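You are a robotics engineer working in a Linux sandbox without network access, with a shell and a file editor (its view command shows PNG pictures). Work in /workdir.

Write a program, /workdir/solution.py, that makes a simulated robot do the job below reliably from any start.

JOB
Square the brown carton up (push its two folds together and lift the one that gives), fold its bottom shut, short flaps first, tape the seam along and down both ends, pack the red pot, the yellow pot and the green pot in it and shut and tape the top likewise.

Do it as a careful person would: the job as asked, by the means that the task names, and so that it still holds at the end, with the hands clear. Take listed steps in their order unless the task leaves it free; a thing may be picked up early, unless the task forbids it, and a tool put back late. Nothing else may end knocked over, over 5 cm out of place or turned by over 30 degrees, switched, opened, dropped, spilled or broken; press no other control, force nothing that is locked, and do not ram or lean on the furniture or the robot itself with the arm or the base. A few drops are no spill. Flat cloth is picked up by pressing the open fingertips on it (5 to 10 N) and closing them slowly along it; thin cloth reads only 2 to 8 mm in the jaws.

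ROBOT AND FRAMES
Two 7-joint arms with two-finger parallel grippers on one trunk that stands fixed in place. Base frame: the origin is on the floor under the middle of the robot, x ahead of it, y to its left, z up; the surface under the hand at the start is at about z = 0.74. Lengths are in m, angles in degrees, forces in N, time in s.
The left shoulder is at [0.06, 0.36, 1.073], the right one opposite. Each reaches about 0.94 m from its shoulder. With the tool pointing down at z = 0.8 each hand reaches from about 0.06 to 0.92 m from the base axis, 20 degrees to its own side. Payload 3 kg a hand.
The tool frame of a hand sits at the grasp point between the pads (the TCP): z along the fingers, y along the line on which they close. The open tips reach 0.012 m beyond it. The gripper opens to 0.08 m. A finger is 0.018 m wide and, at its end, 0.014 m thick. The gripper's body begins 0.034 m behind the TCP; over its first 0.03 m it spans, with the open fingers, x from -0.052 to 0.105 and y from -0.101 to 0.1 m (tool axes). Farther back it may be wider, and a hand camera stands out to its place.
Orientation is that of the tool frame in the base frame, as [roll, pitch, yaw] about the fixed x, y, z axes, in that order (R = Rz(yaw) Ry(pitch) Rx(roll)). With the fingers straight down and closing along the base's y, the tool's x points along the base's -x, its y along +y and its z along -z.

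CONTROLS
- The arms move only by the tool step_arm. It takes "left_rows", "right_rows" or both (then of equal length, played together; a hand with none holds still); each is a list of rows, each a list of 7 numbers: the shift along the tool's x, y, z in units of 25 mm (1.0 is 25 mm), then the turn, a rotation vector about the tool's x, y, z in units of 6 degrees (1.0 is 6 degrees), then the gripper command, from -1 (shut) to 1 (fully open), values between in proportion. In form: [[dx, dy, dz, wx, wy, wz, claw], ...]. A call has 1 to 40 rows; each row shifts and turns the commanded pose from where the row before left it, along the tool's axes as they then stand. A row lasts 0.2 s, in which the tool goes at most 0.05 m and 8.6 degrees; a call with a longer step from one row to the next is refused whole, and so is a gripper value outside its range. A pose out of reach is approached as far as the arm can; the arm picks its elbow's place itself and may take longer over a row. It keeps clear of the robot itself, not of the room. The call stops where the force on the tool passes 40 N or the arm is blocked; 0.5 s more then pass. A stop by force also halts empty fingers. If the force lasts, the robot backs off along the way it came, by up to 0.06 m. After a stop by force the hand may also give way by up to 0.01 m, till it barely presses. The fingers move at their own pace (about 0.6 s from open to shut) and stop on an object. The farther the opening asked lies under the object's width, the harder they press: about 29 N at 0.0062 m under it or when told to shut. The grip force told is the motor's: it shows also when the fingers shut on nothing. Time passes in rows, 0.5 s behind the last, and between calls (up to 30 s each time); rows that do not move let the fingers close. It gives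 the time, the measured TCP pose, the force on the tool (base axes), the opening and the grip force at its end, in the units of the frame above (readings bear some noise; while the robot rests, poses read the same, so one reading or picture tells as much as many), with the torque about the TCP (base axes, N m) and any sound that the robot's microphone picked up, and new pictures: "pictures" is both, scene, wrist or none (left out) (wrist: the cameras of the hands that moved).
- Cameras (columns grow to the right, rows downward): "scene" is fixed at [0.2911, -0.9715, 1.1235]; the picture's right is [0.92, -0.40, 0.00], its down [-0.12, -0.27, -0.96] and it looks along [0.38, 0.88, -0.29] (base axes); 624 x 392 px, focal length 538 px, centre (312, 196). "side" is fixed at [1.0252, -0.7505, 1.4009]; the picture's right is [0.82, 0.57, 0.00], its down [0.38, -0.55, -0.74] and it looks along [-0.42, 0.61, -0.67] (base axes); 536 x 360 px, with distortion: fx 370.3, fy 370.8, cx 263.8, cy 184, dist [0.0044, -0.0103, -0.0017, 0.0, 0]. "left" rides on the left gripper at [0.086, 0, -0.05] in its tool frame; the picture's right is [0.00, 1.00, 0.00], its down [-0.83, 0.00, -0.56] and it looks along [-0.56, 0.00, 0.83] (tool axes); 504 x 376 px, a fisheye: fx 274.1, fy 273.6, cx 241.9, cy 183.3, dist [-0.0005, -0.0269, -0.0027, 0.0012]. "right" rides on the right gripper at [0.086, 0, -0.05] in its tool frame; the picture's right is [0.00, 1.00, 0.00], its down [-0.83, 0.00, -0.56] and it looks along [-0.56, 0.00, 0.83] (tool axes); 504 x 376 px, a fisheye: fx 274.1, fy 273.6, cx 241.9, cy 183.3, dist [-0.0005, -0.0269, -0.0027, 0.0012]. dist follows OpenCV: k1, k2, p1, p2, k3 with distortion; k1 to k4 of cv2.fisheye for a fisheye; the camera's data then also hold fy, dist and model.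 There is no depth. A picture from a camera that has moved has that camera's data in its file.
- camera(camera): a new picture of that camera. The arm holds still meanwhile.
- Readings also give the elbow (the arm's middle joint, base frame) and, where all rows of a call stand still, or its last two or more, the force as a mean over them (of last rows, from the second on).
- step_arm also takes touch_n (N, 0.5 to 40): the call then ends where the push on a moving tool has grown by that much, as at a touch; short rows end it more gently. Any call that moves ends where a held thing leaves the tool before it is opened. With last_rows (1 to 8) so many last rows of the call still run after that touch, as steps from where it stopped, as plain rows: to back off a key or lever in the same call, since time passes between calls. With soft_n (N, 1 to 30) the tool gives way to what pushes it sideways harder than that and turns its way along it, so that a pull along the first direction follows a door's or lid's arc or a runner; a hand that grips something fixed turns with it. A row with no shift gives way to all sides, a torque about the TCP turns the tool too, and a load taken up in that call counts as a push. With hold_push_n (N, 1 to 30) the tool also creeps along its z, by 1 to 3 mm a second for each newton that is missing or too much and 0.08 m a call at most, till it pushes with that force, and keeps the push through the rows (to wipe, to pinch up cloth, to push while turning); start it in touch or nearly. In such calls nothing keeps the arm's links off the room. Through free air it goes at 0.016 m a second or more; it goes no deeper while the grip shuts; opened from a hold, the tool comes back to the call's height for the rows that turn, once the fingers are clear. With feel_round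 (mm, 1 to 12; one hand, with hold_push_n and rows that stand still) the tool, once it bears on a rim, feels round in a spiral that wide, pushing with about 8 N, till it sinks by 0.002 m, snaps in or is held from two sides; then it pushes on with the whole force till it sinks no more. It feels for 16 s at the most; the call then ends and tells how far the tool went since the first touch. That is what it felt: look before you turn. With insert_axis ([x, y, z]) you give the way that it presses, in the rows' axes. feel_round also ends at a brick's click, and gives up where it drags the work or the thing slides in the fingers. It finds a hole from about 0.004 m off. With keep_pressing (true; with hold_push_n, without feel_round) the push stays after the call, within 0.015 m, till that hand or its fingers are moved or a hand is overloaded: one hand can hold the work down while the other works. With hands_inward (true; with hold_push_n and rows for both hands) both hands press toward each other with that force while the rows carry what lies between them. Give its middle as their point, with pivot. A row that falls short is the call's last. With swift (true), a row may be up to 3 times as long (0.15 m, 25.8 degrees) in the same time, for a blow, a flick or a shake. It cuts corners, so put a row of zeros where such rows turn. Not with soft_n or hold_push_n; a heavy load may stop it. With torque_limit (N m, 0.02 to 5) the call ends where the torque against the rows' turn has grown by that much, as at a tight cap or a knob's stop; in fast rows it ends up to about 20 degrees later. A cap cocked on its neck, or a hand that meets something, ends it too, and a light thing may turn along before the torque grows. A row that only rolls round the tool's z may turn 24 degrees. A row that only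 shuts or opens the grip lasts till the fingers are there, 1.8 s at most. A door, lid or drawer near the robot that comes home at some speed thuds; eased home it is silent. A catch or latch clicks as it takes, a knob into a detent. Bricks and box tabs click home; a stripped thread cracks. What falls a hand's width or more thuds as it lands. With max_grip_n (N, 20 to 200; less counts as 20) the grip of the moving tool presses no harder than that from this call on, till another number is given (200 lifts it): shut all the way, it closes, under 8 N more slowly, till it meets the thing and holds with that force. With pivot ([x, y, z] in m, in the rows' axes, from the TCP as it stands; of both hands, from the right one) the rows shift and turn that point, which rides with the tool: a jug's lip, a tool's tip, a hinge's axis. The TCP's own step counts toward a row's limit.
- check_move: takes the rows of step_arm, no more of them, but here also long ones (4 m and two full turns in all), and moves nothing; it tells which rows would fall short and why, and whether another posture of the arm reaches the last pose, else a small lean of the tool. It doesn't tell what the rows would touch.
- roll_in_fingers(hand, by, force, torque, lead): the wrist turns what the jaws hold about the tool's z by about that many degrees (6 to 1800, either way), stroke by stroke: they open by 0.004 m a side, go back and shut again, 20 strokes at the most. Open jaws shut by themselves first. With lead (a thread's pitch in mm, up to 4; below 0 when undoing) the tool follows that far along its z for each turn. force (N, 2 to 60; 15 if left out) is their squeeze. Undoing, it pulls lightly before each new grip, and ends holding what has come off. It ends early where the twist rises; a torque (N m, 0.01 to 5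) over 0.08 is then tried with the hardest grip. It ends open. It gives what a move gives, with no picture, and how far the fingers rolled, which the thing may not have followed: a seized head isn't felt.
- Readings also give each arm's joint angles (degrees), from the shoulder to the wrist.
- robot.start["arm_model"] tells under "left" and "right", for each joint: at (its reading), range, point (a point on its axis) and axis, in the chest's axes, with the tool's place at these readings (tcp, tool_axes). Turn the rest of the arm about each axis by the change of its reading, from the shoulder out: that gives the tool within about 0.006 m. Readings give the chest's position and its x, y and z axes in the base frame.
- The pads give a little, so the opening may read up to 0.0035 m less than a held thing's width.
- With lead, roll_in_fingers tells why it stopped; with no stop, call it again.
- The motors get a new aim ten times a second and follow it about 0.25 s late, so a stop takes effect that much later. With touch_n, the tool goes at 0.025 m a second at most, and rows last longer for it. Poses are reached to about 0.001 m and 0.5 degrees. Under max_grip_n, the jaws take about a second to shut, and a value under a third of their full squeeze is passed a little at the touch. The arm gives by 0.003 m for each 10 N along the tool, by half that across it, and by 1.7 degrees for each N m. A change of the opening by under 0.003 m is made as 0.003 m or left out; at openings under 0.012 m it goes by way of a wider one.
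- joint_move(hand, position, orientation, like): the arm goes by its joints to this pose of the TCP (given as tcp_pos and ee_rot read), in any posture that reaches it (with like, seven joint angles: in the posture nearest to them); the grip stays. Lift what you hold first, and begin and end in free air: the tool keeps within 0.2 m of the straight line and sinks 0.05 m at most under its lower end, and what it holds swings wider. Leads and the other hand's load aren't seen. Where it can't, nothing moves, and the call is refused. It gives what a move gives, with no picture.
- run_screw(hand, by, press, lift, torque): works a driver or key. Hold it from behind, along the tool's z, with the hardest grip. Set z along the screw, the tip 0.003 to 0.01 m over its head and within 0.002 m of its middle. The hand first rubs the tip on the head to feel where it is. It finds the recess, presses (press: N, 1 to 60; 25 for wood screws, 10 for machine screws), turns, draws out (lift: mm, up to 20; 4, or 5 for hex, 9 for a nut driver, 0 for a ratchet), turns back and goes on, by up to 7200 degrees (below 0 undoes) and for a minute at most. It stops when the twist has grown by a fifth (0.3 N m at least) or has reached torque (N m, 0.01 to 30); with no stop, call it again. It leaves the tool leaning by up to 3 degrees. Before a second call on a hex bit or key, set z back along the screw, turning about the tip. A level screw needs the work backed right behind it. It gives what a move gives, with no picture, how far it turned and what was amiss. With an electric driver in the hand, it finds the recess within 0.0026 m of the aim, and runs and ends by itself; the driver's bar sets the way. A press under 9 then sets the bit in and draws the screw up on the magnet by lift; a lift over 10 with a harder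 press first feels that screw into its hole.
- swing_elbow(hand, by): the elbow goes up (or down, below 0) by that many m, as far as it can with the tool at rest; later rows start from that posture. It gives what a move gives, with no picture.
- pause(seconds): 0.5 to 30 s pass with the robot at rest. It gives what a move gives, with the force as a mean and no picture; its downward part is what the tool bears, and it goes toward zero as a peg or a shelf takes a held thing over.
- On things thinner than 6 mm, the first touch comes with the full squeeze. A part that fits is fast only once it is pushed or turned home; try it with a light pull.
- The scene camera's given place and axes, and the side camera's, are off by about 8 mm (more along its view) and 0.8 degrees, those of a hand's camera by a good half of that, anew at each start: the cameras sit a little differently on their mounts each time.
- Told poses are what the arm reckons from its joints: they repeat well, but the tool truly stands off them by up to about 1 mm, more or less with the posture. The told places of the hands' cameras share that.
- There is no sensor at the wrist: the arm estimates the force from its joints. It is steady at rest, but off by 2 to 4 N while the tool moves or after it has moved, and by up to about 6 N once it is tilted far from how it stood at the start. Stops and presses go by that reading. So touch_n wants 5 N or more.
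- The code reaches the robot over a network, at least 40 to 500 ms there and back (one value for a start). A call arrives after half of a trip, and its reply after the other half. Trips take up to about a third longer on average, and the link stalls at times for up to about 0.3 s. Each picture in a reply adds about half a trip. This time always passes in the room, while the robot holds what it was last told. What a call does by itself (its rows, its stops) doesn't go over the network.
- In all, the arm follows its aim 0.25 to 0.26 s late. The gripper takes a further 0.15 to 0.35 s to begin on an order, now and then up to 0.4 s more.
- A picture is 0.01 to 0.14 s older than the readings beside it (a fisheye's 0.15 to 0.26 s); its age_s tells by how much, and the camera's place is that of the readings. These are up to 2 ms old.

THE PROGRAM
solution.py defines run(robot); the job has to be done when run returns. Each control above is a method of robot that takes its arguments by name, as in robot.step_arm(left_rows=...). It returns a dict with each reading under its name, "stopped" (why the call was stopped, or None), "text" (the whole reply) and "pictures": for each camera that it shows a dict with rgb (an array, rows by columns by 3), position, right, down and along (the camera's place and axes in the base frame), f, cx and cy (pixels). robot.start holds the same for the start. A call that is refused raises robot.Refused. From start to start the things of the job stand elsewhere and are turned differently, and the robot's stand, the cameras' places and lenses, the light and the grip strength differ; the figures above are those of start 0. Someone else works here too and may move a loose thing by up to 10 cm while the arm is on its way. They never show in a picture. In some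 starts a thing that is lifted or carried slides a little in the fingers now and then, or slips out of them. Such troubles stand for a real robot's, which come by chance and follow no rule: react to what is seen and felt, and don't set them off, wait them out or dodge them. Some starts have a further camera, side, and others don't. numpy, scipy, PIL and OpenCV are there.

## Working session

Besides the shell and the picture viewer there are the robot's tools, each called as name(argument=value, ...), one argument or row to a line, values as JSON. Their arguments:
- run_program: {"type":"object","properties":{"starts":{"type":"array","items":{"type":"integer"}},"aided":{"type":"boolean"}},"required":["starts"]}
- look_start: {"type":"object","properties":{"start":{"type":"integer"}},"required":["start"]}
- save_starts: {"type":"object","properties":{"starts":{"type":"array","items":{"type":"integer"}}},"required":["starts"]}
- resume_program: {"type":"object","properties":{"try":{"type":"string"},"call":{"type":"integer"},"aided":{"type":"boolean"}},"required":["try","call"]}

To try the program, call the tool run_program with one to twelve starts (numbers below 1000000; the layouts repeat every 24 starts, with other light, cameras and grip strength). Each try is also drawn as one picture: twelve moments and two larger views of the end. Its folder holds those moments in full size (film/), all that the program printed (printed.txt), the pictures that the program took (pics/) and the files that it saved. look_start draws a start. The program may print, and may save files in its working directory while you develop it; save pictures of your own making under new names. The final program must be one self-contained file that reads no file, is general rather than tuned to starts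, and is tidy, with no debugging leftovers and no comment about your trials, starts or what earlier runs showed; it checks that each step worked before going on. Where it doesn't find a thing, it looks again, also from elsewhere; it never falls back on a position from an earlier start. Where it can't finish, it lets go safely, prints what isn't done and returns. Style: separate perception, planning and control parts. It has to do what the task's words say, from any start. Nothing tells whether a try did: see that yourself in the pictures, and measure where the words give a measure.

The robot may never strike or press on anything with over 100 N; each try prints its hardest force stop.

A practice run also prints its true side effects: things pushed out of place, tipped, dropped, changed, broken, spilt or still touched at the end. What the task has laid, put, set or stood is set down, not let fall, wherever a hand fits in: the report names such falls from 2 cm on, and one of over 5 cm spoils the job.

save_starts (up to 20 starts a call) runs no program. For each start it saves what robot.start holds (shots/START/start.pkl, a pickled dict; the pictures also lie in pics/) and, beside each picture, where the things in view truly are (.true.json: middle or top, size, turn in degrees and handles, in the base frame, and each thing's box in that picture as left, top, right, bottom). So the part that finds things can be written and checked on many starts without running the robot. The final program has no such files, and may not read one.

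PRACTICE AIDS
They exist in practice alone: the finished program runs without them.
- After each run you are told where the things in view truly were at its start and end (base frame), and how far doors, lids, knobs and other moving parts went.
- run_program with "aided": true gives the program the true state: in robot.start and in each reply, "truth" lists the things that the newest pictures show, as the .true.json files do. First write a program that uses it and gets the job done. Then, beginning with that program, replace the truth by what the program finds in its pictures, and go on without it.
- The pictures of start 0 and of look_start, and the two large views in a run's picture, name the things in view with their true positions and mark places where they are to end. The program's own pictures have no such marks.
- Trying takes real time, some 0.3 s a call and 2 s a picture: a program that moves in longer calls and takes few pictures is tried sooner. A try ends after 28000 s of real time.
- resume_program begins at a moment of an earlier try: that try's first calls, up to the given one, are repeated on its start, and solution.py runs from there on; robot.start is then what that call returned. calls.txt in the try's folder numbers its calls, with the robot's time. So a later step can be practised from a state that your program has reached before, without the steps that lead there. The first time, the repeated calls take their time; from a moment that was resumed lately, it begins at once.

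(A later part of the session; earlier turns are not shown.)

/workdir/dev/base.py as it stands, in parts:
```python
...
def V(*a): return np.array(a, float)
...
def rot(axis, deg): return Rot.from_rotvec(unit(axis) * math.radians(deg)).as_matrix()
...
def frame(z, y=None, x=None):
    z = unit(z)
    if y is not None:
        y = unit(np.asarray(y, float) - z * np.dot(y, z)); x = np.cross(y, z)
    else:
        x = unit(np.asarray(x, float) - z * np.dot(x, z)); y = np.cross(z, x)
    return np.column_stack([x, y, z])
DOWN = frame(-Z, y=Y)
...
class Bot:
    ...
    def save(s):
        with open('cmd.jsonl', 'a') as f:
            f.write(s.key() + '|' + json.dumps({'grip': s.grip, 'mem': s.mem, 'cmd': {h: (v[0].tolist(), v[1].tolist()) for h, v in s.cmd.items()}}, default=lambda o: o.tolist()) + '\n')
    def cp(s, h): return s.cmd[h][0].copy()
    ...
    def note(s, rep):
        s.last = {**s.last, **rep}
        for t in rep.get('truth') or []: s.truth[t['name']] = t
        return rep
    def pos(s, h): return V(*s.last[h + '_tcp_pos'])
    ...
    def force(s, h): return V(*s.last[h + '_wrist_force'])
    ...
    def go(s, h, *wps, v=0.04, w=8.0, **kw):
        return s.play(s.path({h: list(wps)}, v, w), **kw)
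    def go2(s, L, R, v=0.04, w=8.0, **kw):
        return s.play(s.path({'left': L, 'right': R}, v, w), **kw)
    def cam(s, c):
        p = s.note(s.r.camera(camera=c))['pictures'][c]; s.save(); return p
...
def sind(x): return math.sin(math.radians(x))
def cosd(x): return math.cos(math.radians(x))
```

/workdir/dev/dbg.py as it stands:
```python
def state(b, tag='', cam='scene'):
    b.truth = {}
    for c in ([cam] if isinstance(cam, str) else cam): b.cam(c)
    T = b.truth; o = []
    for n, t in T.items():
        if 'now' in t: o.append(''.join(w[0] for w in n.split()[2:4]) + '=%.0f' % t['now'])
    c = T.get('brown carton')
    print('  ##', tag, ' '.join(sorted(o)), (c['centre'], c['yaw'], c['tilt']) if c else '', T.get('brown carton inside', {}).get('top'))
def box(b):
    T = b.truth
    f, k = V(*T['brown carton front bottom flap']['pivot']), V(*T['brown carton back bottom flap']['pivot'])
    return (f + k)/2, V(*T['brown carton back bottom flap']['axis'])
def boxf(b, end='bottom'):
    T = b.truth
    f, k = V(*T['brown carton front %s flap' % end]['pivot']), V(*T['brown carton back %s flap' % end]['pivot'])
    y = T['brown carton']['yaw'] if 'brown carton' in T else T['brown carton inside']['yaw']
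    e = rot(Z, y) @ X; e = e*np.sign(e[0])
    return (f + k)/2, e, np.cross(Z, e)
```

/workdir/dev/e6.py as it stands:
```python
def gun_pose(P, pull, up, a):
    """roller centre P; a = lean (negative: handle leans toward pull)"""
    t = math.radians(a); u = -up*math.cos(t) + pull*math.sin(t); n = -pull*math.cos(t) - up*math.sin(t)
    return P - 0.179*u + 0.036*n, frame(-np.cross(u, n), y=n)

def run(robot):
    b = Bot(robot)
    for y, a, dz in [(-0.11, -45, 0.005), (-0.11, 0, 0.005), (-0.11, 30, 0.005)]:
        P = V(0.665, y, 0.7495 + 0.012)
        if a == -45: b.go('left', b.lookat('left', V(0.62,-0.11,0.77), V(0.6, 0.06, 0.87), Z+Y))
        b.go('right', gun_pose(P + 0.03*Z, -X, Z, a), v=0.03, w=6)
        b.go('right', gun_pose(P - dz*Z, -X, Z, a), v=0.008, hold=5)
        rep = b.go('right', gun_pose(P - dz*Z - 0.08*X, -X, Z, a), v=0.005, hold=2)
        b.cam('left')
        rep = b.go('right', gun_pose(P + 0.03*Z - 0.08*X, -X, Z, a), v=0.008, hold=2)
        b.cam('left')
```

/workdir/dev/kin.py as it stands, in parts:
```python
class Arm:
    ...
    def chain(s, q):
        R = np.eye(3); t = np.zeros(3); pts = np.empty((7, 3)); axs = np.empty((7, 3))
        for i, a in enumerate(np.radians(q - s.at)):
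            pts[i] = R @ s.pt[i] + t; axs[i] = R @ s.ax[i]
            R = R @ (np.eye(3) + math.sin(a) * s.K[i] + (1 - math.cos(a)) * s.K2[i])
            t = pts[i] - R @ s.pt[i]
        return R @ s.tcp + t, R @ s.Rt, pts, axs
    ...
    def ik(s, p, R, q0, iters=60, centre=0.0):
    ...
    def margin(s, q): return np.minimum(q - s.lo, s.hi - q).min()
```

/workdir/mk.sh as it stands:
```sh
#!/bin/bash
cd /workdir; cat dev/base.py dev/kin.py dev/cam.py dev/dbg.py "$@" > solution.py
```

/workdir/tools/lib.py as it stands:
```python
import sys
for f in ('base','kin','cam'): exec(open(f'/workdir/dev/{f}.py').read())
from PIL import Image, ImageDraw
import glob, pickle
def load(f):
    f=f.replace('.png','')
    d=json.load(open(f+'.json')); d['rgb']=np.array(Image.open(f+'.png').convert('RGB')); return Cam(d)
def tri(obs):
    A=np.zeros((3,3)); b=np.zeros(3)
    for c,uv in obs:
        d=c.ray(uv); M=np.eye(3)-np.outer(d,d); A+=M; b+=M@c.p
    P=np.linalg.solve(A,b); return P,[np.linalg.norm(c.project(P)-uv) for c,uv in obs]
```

View /workdir/v/a.png

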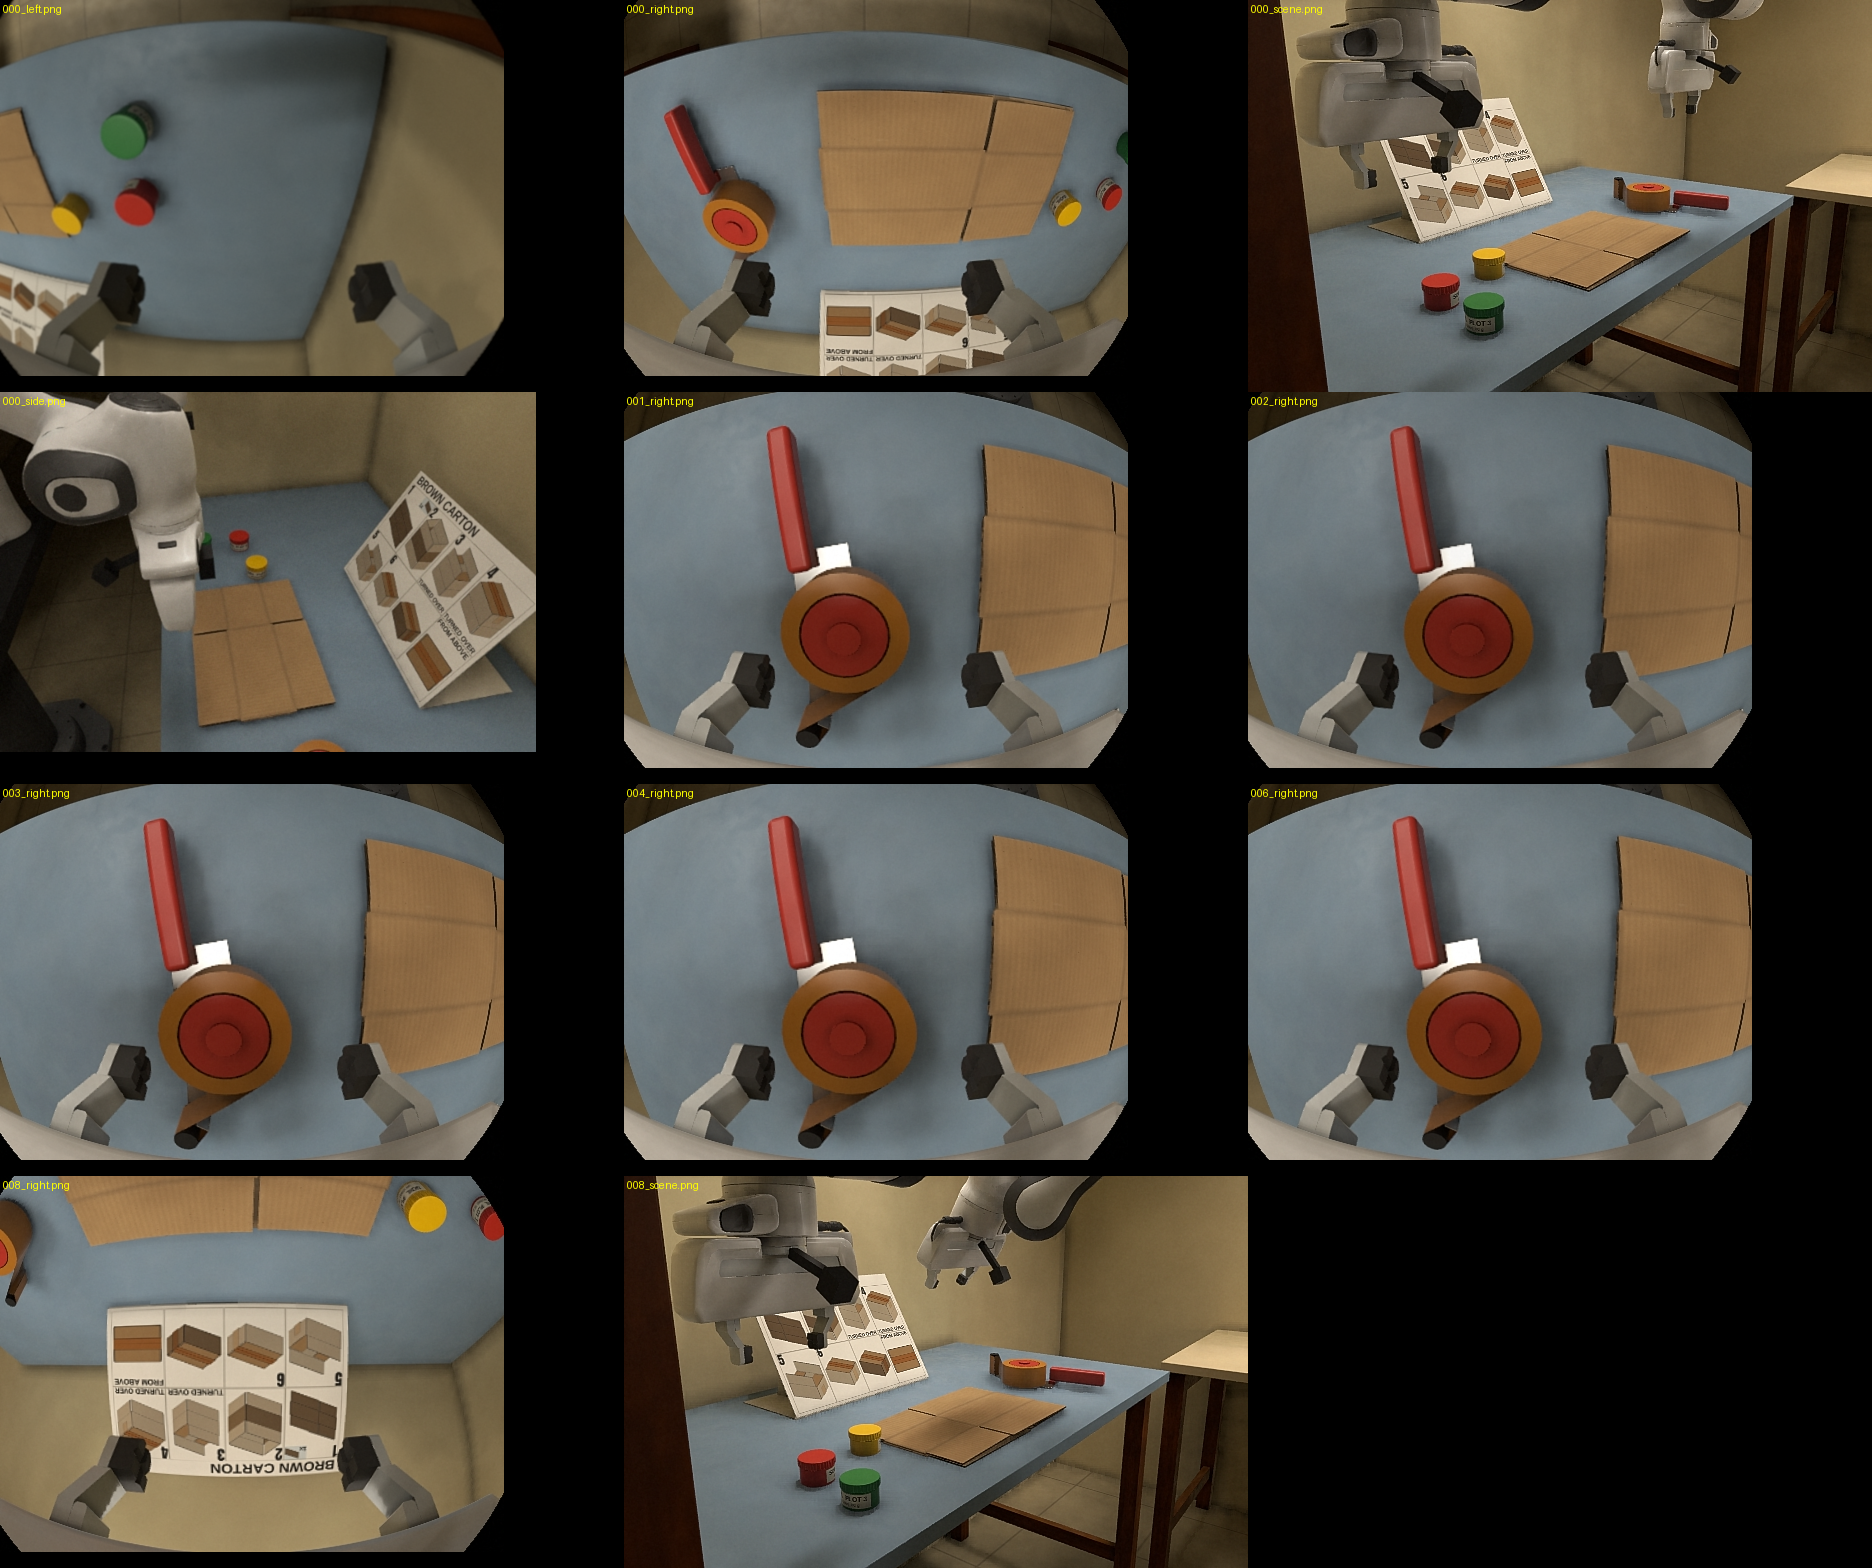

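```bash
cd /workdir; python3 -c "
from PIL import Image
a=Image.open('runs/003_start7/pics/008_right.png').crop((95,115,360,310)).rotate(180).resize((1060,780),Image.LANCZOS)
b=Image.open('runs/003_start7/pics/004_right.png').crop((130,140,320,376)).resize((628,780),Image.LANCZOS)
M=Image.new('RGB',(1688,780)); M.paste(a,(0,0)); M.paste(b,(1060,0)); M.save('v/a.png')"
```

```text
(no output)
```

View /workdir/v/a.png

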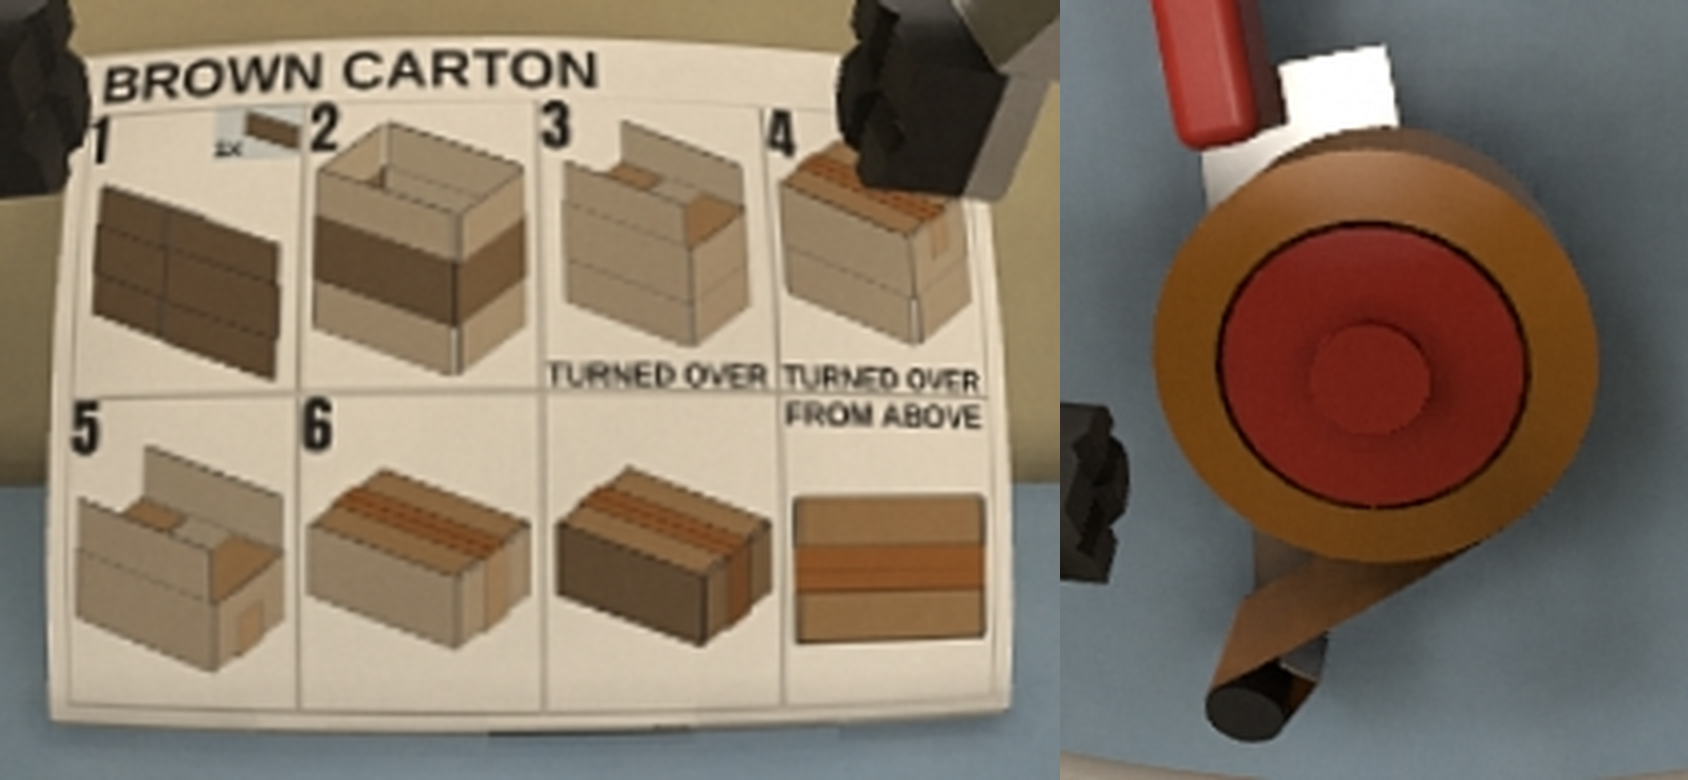

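```bash
cd /workdir; cat dev/e5.py; cat > /tmp/t1.py <<'E'
exec(open('/workdir/tools/lib.py').read())
exec(open('/workdir/dev/e6.py').read())
st=pickle.load(open('/workdir/shots/6/start.pkl','rb'))
A=Arm(st,'right'); B=Arm(st,'left')
M=V(0.628,-0.129,0.92); E=rot(Z,-22)@X; L=np.cross(Z,E)
rng=np.random.default_rng(0)
path=[(0.125,-0.05,0),(0.125,0.012,0),(0.1,0.012,-11),(0,0.012,-11),(-0.1,0.012,-30),(-0.125,0,-60),(-0.125,-0.05,-70),(-0.125,-0.05,-35)]
seen=[]
for k in range(30):
    q=rng.uniform(A.lo,A.hi); Q=[]
    for e,h,a in path:
        q,err=A.ik(*gun_pose(M+e*E+h*Z,-E,Z,a),q,centre=0.3 if not Q else 0.05)
        if err>1e-3: break
        Q.append(q)
    else:
        if all(np.abs(Q[0]-s).max()>40 for s in seen):
            seen.append(Q[0]); print('margin',min(A.margin(q) for q in Q)); 
            for q in (Q[0],Q[3],Q[6],Q[7]): print(q.round(0), A.chain(q)[2][3].round(2))
E
python3 /tmp/t1.py
```

```text
def run(robot):
    b = Bot(robot); b.quiet = True
    c = b.truth['brown carton']; C = V(*c['centre']); C[2] = 0.74
    a = rot(Z, c['yaw']) @ X
    LF = C - 0.11*a; RF = C + 0.26*a
    RL = frame(-Z, x=-a); RR = frame(-Z, x=a)
    pl = LF - 0.009*a + 0.0135*Z; pr = RF + 0.009*a + 0.0135*Z
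    b.go2([(pl - 0.012*a + 0.05*Z, RL, 0.05), (pl - 0.012*a, RL)], [(pr + 0.012*a + 0.05*Z, RR, 0.05), (pr + 0.012*a, RR)], hold=2, v=0.03)
    def arc(th):
        t = math.radians(th); return pr + 0.15*(a*(math.cos(t) - 1) + Z*max(0, math.sin(t) - 0.035))
    for th, sq in [(2, 0.005), (2, 0.01), (2, 0.015), (6, 0.015), (12, 0.014), (20, 0.008), (30, 0.005), (45, 0.004), (60, 0.003)]:
        b.go2([(pl + sq*a, RL)], [(arc(th) - sq*a, RR)], v=0.004, hold=2)
        state(b, '%d %.3f F %s %s L %s R %s' % (th, sq, b.force('left'), b.force('right'), (b.pos('left') - b.cp('left'))*1000, (b.pos('right') - b.cp('right'))*1000))
    b.go('right', (b.cp('right') + 0.1*a, RR), v=0.01, hold=3)
    state(b, 'released')
    b.wait(10)
    state(b, 'later', ['scene', 'side'])
margin 12.364086443775022
[-41.  45.  54.  99.  80.  49.  46.] [ 0.3  -0.48  1.26]
[-67.  19.  80. 128. 103.  53.  27.] [ 0.18 -0.43  1.37]
[-62.  30.  89. 162. 137.  57. -81.] [ 0.21 -0.46  1.34]
[-75.  47. 100. 152. 127.  33. -40.] [ 0.2  -0.55  1.3 ]
margin 9.047905632635889
[ 19.  34. -23. 100. 114.  82.  49.] [ 0.3  -0.31  1.29]
[ 23.   4. -15. 129. 112.  70.  32.] [ 0.16 -0.34  1.38]
[ 39.  -3.  -4. 165. 145.  75. -60.] [ 0.12 -0.32  1.39]
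[ 37. -10. -12. 157. 131.  66. -13.] [ 0.09 -0.36  1.4 ]
margin 7.9889094922054085
[-133.  -50.  119.  102.  135.  100.   59.] [ 0.3  -0.21  1.24]
[-95. -19.  99. 131. 121.  84.  38.] [ 0.15 -0.25  1.37]
[-21.  -5.  57. 165. 147.  78. -57.] [ 0.1  -0.3   1.39]
[-17. -14.  42. 159. 135.  73.  -6.] [ 0.06 -0.3   1.39]
margin 10.564390646207272
[ 127.  -65. -105.  101.   55.   32.   54.] [ 0.3  -0.55  1.19]
[111. -58. -85. 128.  80.  19.  26.] [ 0.23 -0.58  1.25]
[114. -15. -84. 163. 141.  67. -70.] [ 0.16 -0.39  1.38]
[100. -34. -76. 154. 126.  43. -31.] [ 0.17 -0.51  1.34]
```

```bash
cd /workdir; cat >> dev/base.py <<'E'
def jmove(b, h, p, R, like=None):
    kw = {} if like is None else {'like': [float(x) for x in like]}
    b.note(b.r.joint_move(hand=h, position=[float(x) for x in p], orientation=[float(x) for x in Rot.from_matrix(R).as_euler('xyz', degrees=True)], **kw))
    b.cmd[h] = (np.array(p, float), R); b.save(); print('jmove', h, b.pos(h), b.q(h), b.last['stopped'])
def gun_pose(P, pull, up, a):
    t = math.radians(a); u = -up*math.cos(t) + pull*math.sin(t); n = -pull*math.cos(t) - up*math.sin(t)
    return P - 0.179*u + 0.036*n, frame(-np.cross(u, n), y=n)
E
cat > dev/e16.py <<'E'
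def run(robot):
    b = Bot(robot)
    def rep(tag, c='scene'): state(b, '%s F %s %s' % (tag, b.force('left'), b.force('right')), c)
    rep('start', ['scene', 'side'])
    M, E_, L_ = boxf(b); b.mem['box'] = [M, E_]
    g = b.truth['red tape gun']; print(g)
    b.go('right', (b.cp('right') + V(0, -0.1, 0.08), None, 0.08))
    b.go('left', (b.cp('left') + V(0, 0.05, 0.08), None, 0.07))
    u = rot(Z, g['yaw']) @ X; n = np.cross(Z, u); G = V(*g['handles'][0]) + 0.052*u; Rg = frame(-Z, y=n)
    b.mem['gun'] = [G, u]
    b.go('right', (G + 0.2*Z, Rg, 0.06), (G + 0.05*Z, Rg))
    RL = frame(-Z, y=L_)
    jmove(b, 'left', M - 0.08*E_ + 0.1*Z, RL, [-30, 30, -10, 100, 0, 40, 0])
    b.go('left', (M - 0.08*E_ + 0.06*Z, RL, 0.07), hold=2)
    for h in (0.035, 0.025, 0.015, 0.011):
        b.go('left', (M - 0.08*E_ + h*Z, RL, 0.07), v=0.005, hold=2); rep(h)
    b.go('right', (G, Rg), hold=1); b.go('right', (None, None, 0), hold=4, max_grip_n=200)
    b.go('right', (G + 0.25*Z, Rg), v=0.03)
    P = M + 0.16*E_ - 0.045*Z
    p, R = gun_pose(P + 0.05*Z - 0.1*L_, -E_, Z, 0)
    b.go('right', (p, R), v=0.02, w=5)
    b.go('right', gun_pose(P, -E_, Z, 0), v=0.02, hold=1)
    rep('ready', ['scene', 'side', 'left', 'right'])
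E
./mk.sh dev/e16.py
```

```text
(no output)
```

resume_program(
  try="025_start6",
  call=81,
  aided=true,
)

```text
start 6: the program crashed; ended at 142 s after 2 calls; force stops 0; side effects: none; picture: runs/026_start6/film.png
truly, at the start (base frame, m): brown carton middle [0.62, -0.145, 0.742], turned -90.0 degrees; red pot middle [0.74, 0.18, 0.76], turned 10.0 degrees; brown carton inside top [0.575, -0.145, 0.818], turned -90.0 degrees; yellow pot middle [0.798, 0.011, 0.76], turned -132.0 degrees; green pot middle [0.5, 0.101, 0.76], turned 128.0 degrees; brown carton back wall middle [0.62, -0.295, 0.751], turned to 178.0 degrees (shut 90.0, open 0.0); brown carton back top flap middle [0.709, -0.295, 0.751], turned to 0.0 degrees (shut 90.0, open 0.0); brown carton right wall middle [0.62, -0.33, 0.744], turned to 2.0 degrees (shut 90.0, open 0.0); brown carton back bottom flap middle [0.531, -0.295, 0.751], turned to 0.0 degrees (shut 90.0, open 0.0); brown carton right top flap middle [0.705, -0.33, 0.744], turned to -0.0 degrees (shut 90.0, open 0.0); brown carton right bottom flap middle [0.535, -0.33, 0.744], turned to -0.0 degrees (shut 90.0, open 0.0); brown carton left wall middle [0.62, -0.11, 0.748], turned to 2.0 degrees (shut 90.0, open 0.0); brown carton front top flap middle [0.709, -0.145, 0.742], turned to 0.0 degrees (shut 90.0, open 0.0); brown carton front bottom flap middle [0.531, -0.145, 0.742], turned to 0.0 degrees (shut 90.0, open 0.0); brown carton left top flap middle [0.705, -0.11, 0.748], turned to 0.0 degrees (shut 90.0, open 0.0); brown carton left bottom flap middle [0.535, -0.11, 0.748], turned to 0.0 degrees (shut 90.0, open 0.0)
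truly, at the end (base frame, m): brown carton middle [0.658, -0.058, 0.866], turned 158.0 degrees; brown carton inside top [0.628, -0.129, 0.911], turned 158.0 degrees; yellow pot middle [0.798, 0.011, 0.76], turned -132.0 degrees; green pot middle [0.5, 0.3, 0.76], turned 128.0 degrees; brown carton front bottom flap middle [0.647, -0.083, 0.944], turned to 44.6 degrees (shut 90.0, open 0.0); brown carton back bottom flap middle [0.613, -0.177, 0.944], turned to 44.9 degrees (shut 90.0, open 0.0); brown carton right bottom flap middle [0.562, -0.101, 0.911], turned to 93.2 degrees (shut 90.0, open 0.0); brown carton left bottom flap middle [0.698, -0.159, 0.91], turned to 94.5 degrees (shut 90.0, open 0.0); brown carton back wall middle [0.602, -0.201, 0.866], turned to 88.8 degrees (shut 90.0, open 0.0); brown carton right wall middle [0.527, -0.087, 0.866], turned to 91.2 degrees (shut 90.0, open 0.0); brown carton left wall middle [0.733, -0.172, 0.866], turned to 91.2 degrees (shut 90.0, open 0.0); brown carton back top flap middle [0.603, -0.201, 0.778], turned to 1.1 degrees (shut 90.0, open 0.0); brown carton front top flap middle [0.658, -0.058, 0.778], turned to 0.4 degrees (shut 90.0, open 0.0); brown carton right top flap middle [0.527, -0.087, 0.782], turned to -0.0 degrees (shut 90.0, open 0.0); brown carton left top flap middle [0.733, -0.172, 0.782], turned to 0.0 degrees (shut 90.0, open 0.0); leaflet middle [0.994, -0.23, 0.873], turned -90.0 degrees
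truly, parts that move: brown carton back wall turns from 90 (shut) to 0 (open) degrees: 178 at the start, 87.6 to 178 on the way, 88.8 at the end; brown carton back top flap turns from 90 (shut) to 0 (open) degrees: 0 at the start, 0 to 1.1 on the way, 1.1 at the end; brown carton right wall turns from 90 (shut) to 0 (open) degrees: 2 at the start, 2 to 92.4 on the way, 91.2 at the end; brown carton back bottom flap turns from 90 (shut) to 0 (open) degrees: 0 at the start, -1.4 to 87 on the way, 44.9 at the end; brown carton right top flap turns from 90 (shut) to 0 (open) degrees: -0 at the start, -0 to -0 on the way, -0 at the end; brown carton right bottom flap turns from 90 (shut) to 0 (open) degrees: -0 at the start, -0 to 93.3 on the way, 93.2 at the end; brown carton left wall turns from 90 (shut) to 0 (open) degrees: 2 at the start, 2 to 92.4 on the way, 91.2 at the end; brown carton front top flap turns from 90 (shut) to 0 (open) degrees: 0 at the start, 0 to 0.9 on the way, 0.4 at the end
no cmd record
  ## start F [-1.1 -0.5  0.7] [0.6 1.5 1.1] bb=45 bt=1 bw=89 fb=45 ft=0 lb=94 lt=0 lw=91 rb=93 rt=-0 rw=91 ([0.658, -0.058, 0.866], 158.0, 90) [0.628, -0.129, 0.911]
Traceback (most recent call last):
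  File "solution.py", line 209, in run
    g = b.truth['red tape gun']; print(g)
        ~~~~~~~^^^^^^^^^^^^^^^^
KeyError: 'red tape gun'
```

```bash
cd /workdir; python3 - <<'E'
import json,glob
for f in glob.glob('shots/6/pics/*.true.json'):
    d=json.load(open(f))
    for t in (d if isinstance(d,list) else d.get('things',d)):
        if 'gun' in t['name']: print(f,t)
E
sed -i "s/g = b.truth\['red tape gun'\]; print(g)/g = {'yaw': 10, 'handles': [[0.55, -0.589, 0.769]]}/" dev/e16.py; grep -h "handles\|0.55\|0.052" runs/01[0-4]_start6/solution.py | head
```

```text
    gp = V(*g['handles'][0]) + 0.052*u; R = frame(-Z, y=n)
```

```bash
cd /workdir; python3 - <<'E'
s=open('dev/e16.py').read()
s=s.replace("    g = {'yaw': 10, 'handles': [[0.55, -0.589, 0.769]]}\n","")
s=s.replace("    u = rot(Z, g['yaw'])","    b.go('right', (V(0.6, -0.57, 0.98), DOWN), hold=1); b.cam('right'); g = b.truth['red tape gun']; print(g)\n    u = rot(Z, g['yaw'])")
open('dev/e16.py','w').write(s)
E
./mk.sh dev/e16.py
```

```text
(no output)
```

resume_program(
  try="025_start6",
  call=81,
  aided=true,
)

```text
start 6: the program ran to its end; ended at 179 s after 26 calls; force stops 0; side effects: mail carton front bottom is still touched; mail gun is still touched; mail carton back bottom is still touched; picture: runs/027_start6/film.png
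truly, at the start (base frame, m): brown carton middle [0.62, -0.145, 0.742], turned -90.0 degrees; red pot middle [0.74, 0.18, 0.76], turned 10.0 degrees; brown carton inside top [0.575, -0.145, 0.818], turned -90.0 degrees; yellow pot middle [0.798, 0.011, 0.76], turned -132.0 degrees; green pot middle [0.5, 0.101, 0.76], turned 128.0 degrees; brown carton back wall middle [0.62, -0.295, 0.751], turned to 178.0 degrees (shut 90.0, open 0.0); brown carton back top flap middle [0.709, -0.295, 0.751], turned to 0.0 degrees (shut 90.0, open 0.0); brown carton right wall middle [0.62, -0.33, 0.744], turned to 2.0 degrees (shut 90.0, open 0.0); brown carton back bottom flap middle [0.531, -0.295, 0.751], turned to 0.0 degrees (shut 90.0, open 0.0); brown carton right top flap middle [0.705, -0.33, 0.744], turned to -0.0 degrees (shut 90.0, open 0.0); brown carton right bottom flap middle [0.535, -0.33, 0.744], turned to -0.0 degrees (shut 90.0, open 0.0); brown carton left wall middle [0.62, -0.11, 0.748], turned to 2.0 degrees (shut 90.0, open 0.0); brown carton front top flap middle [0.709, -0.145, 0.742], turned to 0.0 degrees (shut 90.0, open 0.0); brown carton front bottom flap middle [0.531, -0.145, 0.742], turned to 0.0 degrees (shut 90.0, open 0.0); brown carton left top flap middle [0.705, -0.11, 0.748], turned to 0.0 degrees (shut 90.0, open 0.0); brown carton left bottom flap middle [0.535, -0.11, 0.748], turned to 0.0 degrees (shut 90.0, open 0.0)
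truly, at the end (base frame, m): brown carton middle [0.609, -0.071, 0.866], turned 177.0 degrees; red pot middle [0.74, 0.18, 0.76], turned 10.0 degrees; brown carton inside top [0.604, -0.148, 0.911], turned 177.0 degrees; yellow pot middle [0.798, 0.011, 0.76], turned -132.0 degrees; green pot middle [0.5, 0.3, 0.76], turned 128.0 degrees; brown carton front bottom flap middle [0.606, -0.109, 0.917], turned to 89.9 degrees (shut 90.0, open 0.0); brown carton right bottom flap middle [0.527, -0.145, 0.911], turned to 93.2 degrees (shut 90.0, open 0.0); red tape gun middle [0.828, -0.208, 1.009], turned -7.0 degrees; brown carton right wall middle [0.489, -0.142, 0.866], turned to 87.4 degrees (shut 90.0, open 0.0); brown carton back bottom flap middle [0.595, -0.194, 0.941], turned to 51.6 degrees (shut 90.0, open 0.0); brown carton left bottom flap middle [0.675, -0.15, 0.91], turned to 94.4 degrees (shut 90.0, open 0.0); brown carton back wall middle [0.594, -0.224, 0.866], turned to 92.6 degrees (shut 90.0, open 0.0); brown carton front top flap middle [0.608, -0.073, 0.778], turned to 2.6 degrees (shut 90.0, open 0.0); brown carton right top flap middle [0.489, -0.142, 0.782], turned to -0.0 degrees (shut 90.0, open 0.0); brown carton left wall middle [0.713, -0.154, 0.866], turned to 87.4 degrees (shut 90.0, open 0.0); brown carton back top flap middle [0.594, -0.224, 0.778], turned to 0.8 degrees (shut 90.0, open 0.0)
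truly, parts that move: brown carton back wall turns from 90 (shut) to 0 (open) degrees: 178 at the start, 88.8 to 178 on the way, 92.6 at the end; brown carton back top flap turns from 90 (shut) to 0 (open) degrees: 0 at the start, 0 to 1.1 on the way, 0.8 at the end; brown carton right wall turns from 90 (shut) to 0 (open) degrees: 2 at the start, 2 to 91.2 on the way, 87.4 at the end; brown carton back bottom flap turns from 90 (shut) to 0 (open) degrees: 0 at the start, 0 to 51.6 on the way, 51.6 at the end; brown carton right top flap turns from 90 (shut) to 0 (open) degrees: -0 at the start, -0 to -0 on the way, -0 at the end; brown carton right bottom flap turns from 90 (shut) to 0 (open) degrees: -0 at the start, -0 to 93.2 on the way, 93.2 at the end; brown carton left wall turns from 90 (shut) to 0 (open) degrees: 2 at the start, 2 to 91.2 on the way, 87.4 at the end; brown carton front top flap turns from 90 (shut) to 0 (open) degrees: 0 at the start, 0 to 3.1 on the way, 2.6 at the end
2  0.6  0.8] open 0.06 q [  7.   32.8 -28.3 118.7  26.5  34.9 -49.6]
jmove left [ 0.5561 -0.0991  1.017 ] [ 14.1  29.3  35.   91.6 -18.1  64.8  31.6] None
t=153.9 l at [ 0.5558 -0.0998  0.9779] err [-0.0253 -0.2685  0.9   ] 0.1deg F [-0.2  0.7  2.1] open 0.07 q [ 14.8  31.6  33.8  93.9 -19.5  60.4  32.3]
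t=156.0 l at [ 0.5555 -0.1003  0.9534] err [-0.3253 -0.7685  1.4   ] 0.3deg F [-1.6 -0.9  4.8] open 0.07 q [ 15.2  33.2  32.9  95.1 -20.3  57.5  33. ]
  ## 0.035 F [-1.6 -0.9  4.8] [0.6 0.1 0.9] bb=45 bt=1 bw=93 fb=72 ft=3 lb=94 lt=0 lw=87 rb=93 rt=-0 rw=87 ([0.608, -0.074, 0.866], 177.0, 90) [0.604, -0.151, 0.911]
t=157.8 l at [ 0.5561 -0.1     0.9427] err [ 0.2747 -0.4685  0.7   ] 0.3deg F [-0.3 -0.8  4.2] open 0.07 q [ 15.5  34.1  32.5  95.4 -20.8  56.5  33.2]
  ## 0.025 F [-0.3 -0.8  4.2] [0.7 0.2 1.1] bb=45 bt=1 bw=93 fb=80 ft=3 lb=94 lt=0 lw=87 rb=93 rt=-0 rw=87 ([0.609, -0.071, 0.866], 177.0, 90) [0.605, -0.148, 0.911]
t=159.6 l at [ 0.5558 -0.1002  0.935 ] err [-0.0253 -0.6685  3.    ] 0.9deg F [ 0.4 -2.   7.3] open 0.0704 q [ 15.4  34.5  32.3  96.1 -20.9  55.   33.2]
  ## 0.015 F [ 0.4 -2.   7.3] [0.7 0.2 0.8] bb=46 bt=1 bw=93 fb=86 ft=3 lb=94 lt=0 lw=87 rb=93 rt=-0 rw=87 ([0.608, -0.071, 0.866], 177.0, 90) [0.604, -0.148, 0.911]
t=161.3 l at [ 0.5561 -0.0997  0.9311] err [ 0.2747 -0.1685  3.1   ] 0.9deg F [ 0.6 -1.3  8.1] open 0.0704 q [ 15.4  34.8  32.2  96.3 -21.1  54.5  33.3]
  ## 0.011 F [ 0.6 -1.3  8.1] [0.6 0.4 0.8] bb=50 bt=1 bw=93 fb=89 ft=3 lb=94 lt=0 lw=87 rb=93 rt=-0 rw=87 ([0.608, -0.071, 0.866], 177.0, 90) [0.604, -0.148, 0.911]
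t=163.7 r at [ 0.6001 -0.5791  0.7691] err [-1.11    0.8703  0.1   ] 0.3deg F [0.8 0.3 0.4] open 0.06 q [  4.3  39.2 -24.9 116.6  31.2  30.8 -52.8]
t=166.4 r at [ 0.6003 -0.5793  0.7694] err [-0.91    0.6703  0.4   ] 0.2deg F [0.1 0.  1. ] open 0.022 q [  4.4  39.2 -24.9 116.5  31.1  30.9 -52.7]
t=169.0 r at [ 0.6007 -0.5791  1.0187] err [-0.51    0.8703 -0.3   ] 0.7deg F [ 1.   0.7 -3.4] open 0.022 q [ 15.9  11.9 -39.7 114.4   8.4  57.1 -37.7]
t=175.3 r at [ 0.7741 -0.2954  1.0999] err [-0.1674  0.2413 -1.1   ] 0.3deg F [-0.8 -0.1 -4.4] open 0.022 q [  3.2  29.  -16.2  98.3 102.9  86.1  53.8]
t=177.4 r at [ 0.8118 -0.2021  1.0506] err [ 0.072   0.8229 -0.4   ] 0.1deg F [-0.1  2.  -3.8] open 0.022 q [  9.4  37.8 -13.3  90.8 109.3  78.5  51.5]
  ## ready F [-1.1  0.   6.2] [-0.1  2.  -3.8] bb=52 bt=1 bw=93 fb=90 ft=3 lb=94 lt=0 lw=87 rb=93 rt=-0 rw=87 ([0.609, -0.071, 0.866], 177.0, 90) [0.604, -0.148, 0.911]
```

View /workdir/runs/027_start6/film.png

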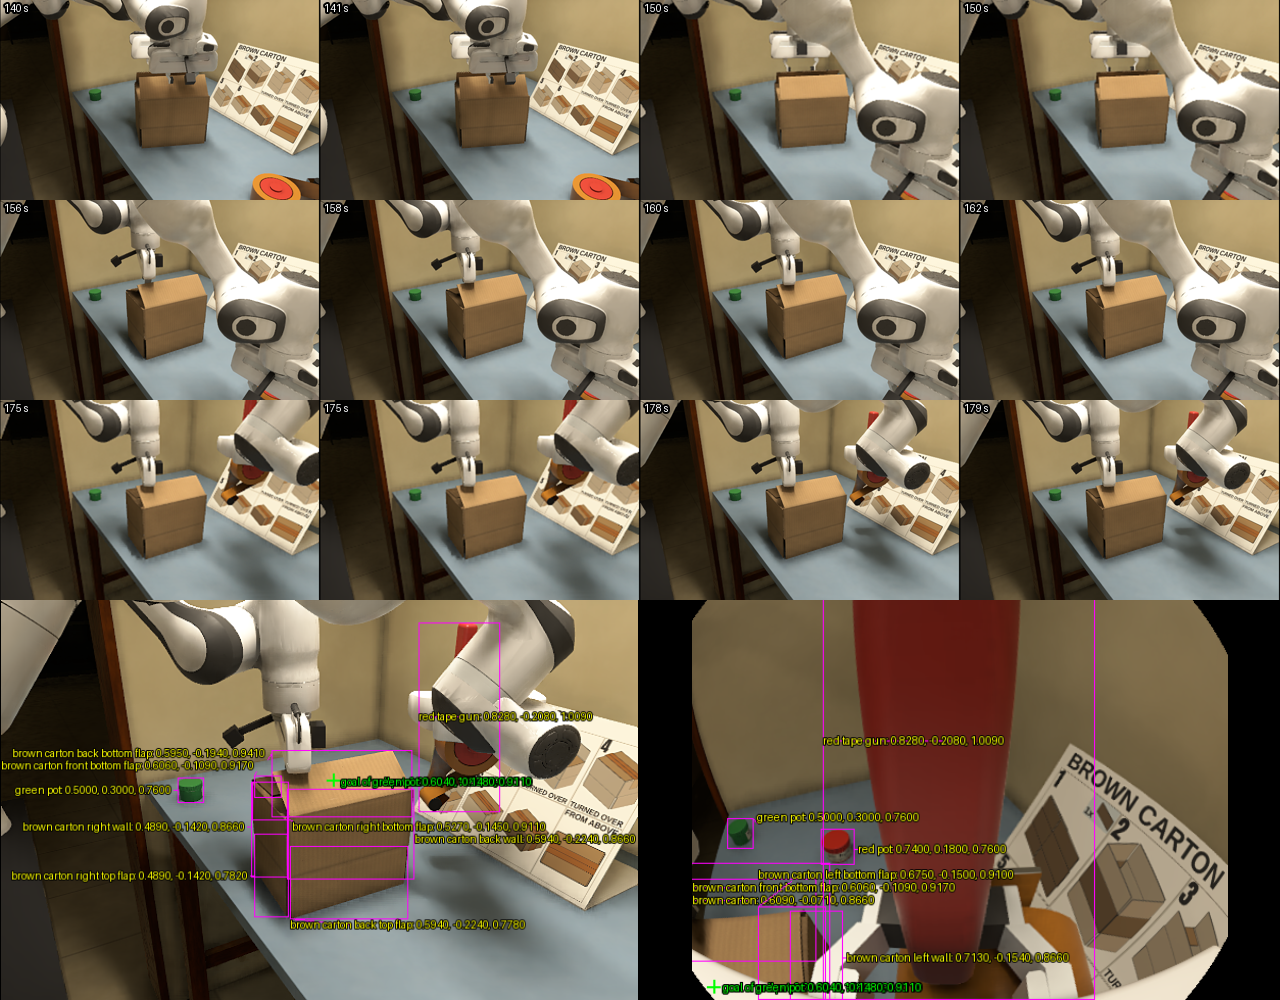

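```bash
cd /workdir; head -12 runs/027_start6/printed.txt | cut -c1-400; tail -28 runs/027_start6/calls.txt
```

```text
  ## start F [-1.1 -0.5  0.7] [0.6 1.5 1.1] bb=45 bt=1 bw=89 fb=45 ft=0 lb=94 lt=0 lw=91 rb=93 rt=-0 rw=91 ([0.658, -0.058, 0.866], 158.0, 90) None
t=142.9 r at [ 0.6278 -0.293   1.0524] err [-0.3  0.1 -0.2] 0.1deg F [0.2 1.  0.7] open 0.08 q [ 29.9   2.2 -26.6 121.1  18.9  51.5 -74.8]
   STOP: stopped in row 2 (left hand): the arm was blocked; the commanded pose is now the measured one [('left', array([ 0.6289, -0.0712,  0.9723]), array([-14.5,  61.7,  72.5,  84.2, -46.4,  68.8, -55.4]))]
t=143.9 l at [ 0.6289 -0.0712  0.9723] err [ -1.6 -50.8 -79.5] 0.3deg F [-0.5  0.1  0.8] open 0.07 q [-14.5  61.7  72.5  84.2 -46.4  68.8 -55.4]
t=146.6 r at [ 0.5999 -0.57    0.9796] err [-0.1  0.  -0.4] 0.3deg F [0.6 2.  0.3] open 0.08 q [ 15.9  14.3 -38.6 118.   11.2  51.5 -28.7]
{'name': 'red tape gun', 'centre': [0.639, -0.556, 0.769], 'size': [0.307, 0.125, 0.058], 'yaw': 10.0, 'tilt': 0, 'foot_top_z': [0.74, 0.798], 'handles': [[0.55, -0.589, 0.769]]}
t=149.6 r at [ 0.6003 -0.5783  0.8186] err [-0.91    1.6703 -0.4   ] 0.2deg F [-0.2  0.6  0.8] open 0.06 q [  7.   32.8 -28.3 118.7  26.5  34.9 -49.6]
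jmove left [ 0.5561 -0.0991  1.017 ] [ 14.1  29.3  35.   91.6 -18.1  64.8  31.6] None
t=153.9 l at [ 0.5558 -0.0998  0.9779] err [-0.0253 -0.2685  0.9   ] 0.1deg F [-0.2  0.7  2.1] open 0.07 q [ 14.8  31.6  33.8  93.9 -19.5  60.4  32.3]
t=156.0 l at [ 0.5555 -0.1003  0.9534] err [-0.3253 -0.7685  1.4   ] 0.3deg F [-1.6 -0.9  4.8] open 0.07 q [ 15.2  33.2  32.9  95.1 -20.3  57.5  33. ]
  ## 0.035 F [-1.6 -0.9  4.8] [0.6 0.1 0.9] bb=45 bt=1 bw=93 fb=72 ft=3 lb=94 lt=0 lw=87 rb=93 rt=-0 rw=87 ([0.608, -0.074, 0.866], 177.0, 90) [0.604, -0.151, 0.911]
t=157.8 l at [ 0.5561 -0.1     0.9427] err [ 0.2747 -0.4685  0.7   ] 0.3deg F [-0.3 -0.8  4.2] open 0.07 q [ 15.5  34.1  32.5  95.4 -20.8  56.5  33.2]
80 140.4 s camera
81 140.7 s camera
82 141.0 s camera
83 141.3 s camera
84 142.9 s step_arm
85 143.9 s step_arm
86 146.6 s step_arm
87 146.8 s camera
88 149.6 s step_arm
89 152.6 s joint_move
90 153.9 s step_arm
91 156.0 s step_arm
92 156.2 s camera
93 157.8 s step_arm
94 158.0 s camera
95 159.6 s step_arm
96 159.9 s camera
97 161.3 s step_arm
98 161.6 s camera
99 163.7 s step_arm
100 166.4 s step_arm
101 169.0 s step_arm
102 175.3 s step_arm
103 177.4 s step_arm
104 177.6 s camera
105 177.9 s camera
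106 178.3 s camera
107 178.7 s camera
```

```bash
cd /workdir; tail -3 runs/022_start6/printed.txt | cut -c1-300; cat > /tmp/t1.py <<'E'
exec(open('/workdir/tools/lib.py').read())
st=pickle.load(open('/workdir/shots/6/start.pkl','rb'))
A=Arm(st,'right'); B=Arm(st,'left')
print(B.chain(V(-14.5,61.8,72.5,84.1,-46.6,68.8,-55.3))[2])
print(A.chain(V(35.8,11.5,-21.9,122.5,25.8,40.,-71.2))[2])
print(st['left_elbow'], B.chain(V(*st['left_joint angles']))[2])
E
python3 /tmp/t1.py
cat > dev/e16.py <<'E'
def longs(b, M, E_, L_, rep):
    def push(s, ph, r=0.055, off=0.0, lean=35):
        R = frame(-Z*cosd(lean) - s*L_*sind(lean), x=s*L_)
        n = s*L_*cosd(ph) + Z*sind(ph)
        c = M + s*0.077*L_ + r*(-s*L_*sind(ph) + Z*cosd(ph)) + (0.0015 + off)*n
        tip = c + 0.009*R[:,0]*np.clip(np.dot(R[:,0], n)*8, -1, 1)
        return (tip - 0.012*R[:,2] - s*0.01*E_, R, 0.05)
    def both(W, **kw): b.go2([push(1, *w) for w in W], [push(-1, *w) for w in W], **kw)
    b.go2([(push(1, 0, 0.11, 0.02)[0], None), push(1, 0, 0.11, 0.015)], [(push(-1, 0, 0.11, 0.02)[0], None), push(-1, 0, 0.11, 0.015)], v=0.03)
    both([(0, 0.055, 0.015)], v=0.02)
    for W in [[(0,), (15,), (30,)], [(45,), (60,)], [(75, 0.05), (90, 0.05)]]:
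        both(W, v=0.008, hold=1)
    rep('shut')
    both([(75, 0.05), (60,), (45,), (30,), (15,), (15, 0.11, 0.02)], v=0.02, hold=1); rep('released', ['scene', 'side'])

def run(robot):
    b = Bot(robot)
    def rep(tag, c='scene'): state(b, '%s F %s %s' % (tag, b.force('left'), b.force('right')), c)
    rep('start', ['scene', 'side']); print(b.q('left'), b.q('right'))
    longs(b, *boxf(b), rep)
    M, E_, L_ = boxf(b)
    g = {'yaw': 10, 'handles': [[0.55, -0.589, 0.769]]}
    u = rot(Z, g['yaw']) @ X; n = np.cross(Z, u); G = V(*g['handles'][0]) + 0.052*u; Rg = frame(-Z, y=n)
    b.go('right', (b.cp('right') + V(0, -0.1, 0.05), None, 0.06), (G + 0.2*Z, Rg), (G + 0.05*Z, Rg))
    RL = frame(-Z, y=L_)
    b.go('left', (M - 0.08*E_ + 0.12*Z + 0.06*L_, None, 0.07), (M - 0.08*E_ + 0.12*Z, RL), (M - 0.08*E_ + 0.06*Z, RL, 0.07), hold=1)
    for h in (0.035, 0.015, 0.011):
        b.go('left', (M - 0.08*E_ + h*Z, RL, 0.07), v=0.005, hold=2); rep(h)
    b.go('right', (G, Rg), hold=1); b.go('right', (None, None, 0), hold=4, max_grip_n=200)
    b.go('right', (G + 0.25*Z, Rg), v=0.03)
    P = M + 0.15*E_ - 0.045*Z
    p, R = gun_pose(P + 0.05*Z - 0.1*L_, -E_, Z, 0)
    b.go('right', (p, R), v=0.02, w=5)
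    b.go('right', gun_pose(P, -E_, Z, 0), v=0.02, hold=1)
    rep('ready', ['scene', 'side', 'left'])
E
./mk.sh dev/e16.py
```

```text
  ## (0.038, -0.024, 0.08) F [ 3.2 -1.9  6. ] [0.2 2.  6.6] bb=-1 bt=-0 bw=93 fb=-1 ft=1 lb=134 lt=0 lw=87 rb=135 rt=-0 rw=87 ([0.669, -0.064, 0.866], 152.0, 90) [0.634, -0.132, 0.911]
  ## released F [-0.5 -0.7 -0.8] [ 0.5 -0.1  0.6] bb=-1 bt=0 bw=92 fb=-1 ft=1 lb=71 lt=0 lw=88 rb=72 rt=-0 rw=88 ([0.668, -0.063, 0.866], 153.0, 90) [0.633, -0.132, 0.911]
[ -1.3  19.   46.4 107.1  -2.9  56.1 -70.5] [ 28.9  27.9 -21.   88.4  22.7  60.1 -64.6]
[[ 0.0601  0.3598  1.0729]
 [ 0.0601  0.3598  1.0729]
 [ 0.3297  0.4296  1.2223]
 [ 0.3608  0.3562  1.2004]
 [ 0.6049  0.0515  1.1589]
 [ 0.6049  0.0515  1.1589]
 [ 0.6408 -0.0469  1.0683]]
[[ 0.0601 -0.3602  1.0729]
 [ 0.0601 -0.3602  1.0729]
 [ 0.1112 -0.3233  1.3825]
 [ 0.19   -0.3044  1.3673]
 [ 0.5198 -0.2359  1.1651]
 [ 0.5198 -0.2359  1.1651]
 [ 0.6184 -0.2176  1.0696]]
[0.0901, 0.3459, 1.3979] [[0.0601 0.3598 1.0729]
 [0.0601 0.3598 1.0729]
 [0.0123 0.3704 1.3851]
 [0.09   0.3455 1.3978]
 [0.4397 0.2364 1.2564]
 [0.4397 0.2364 1.2564]
 [0.5239 0.2106 1.1494]]
```

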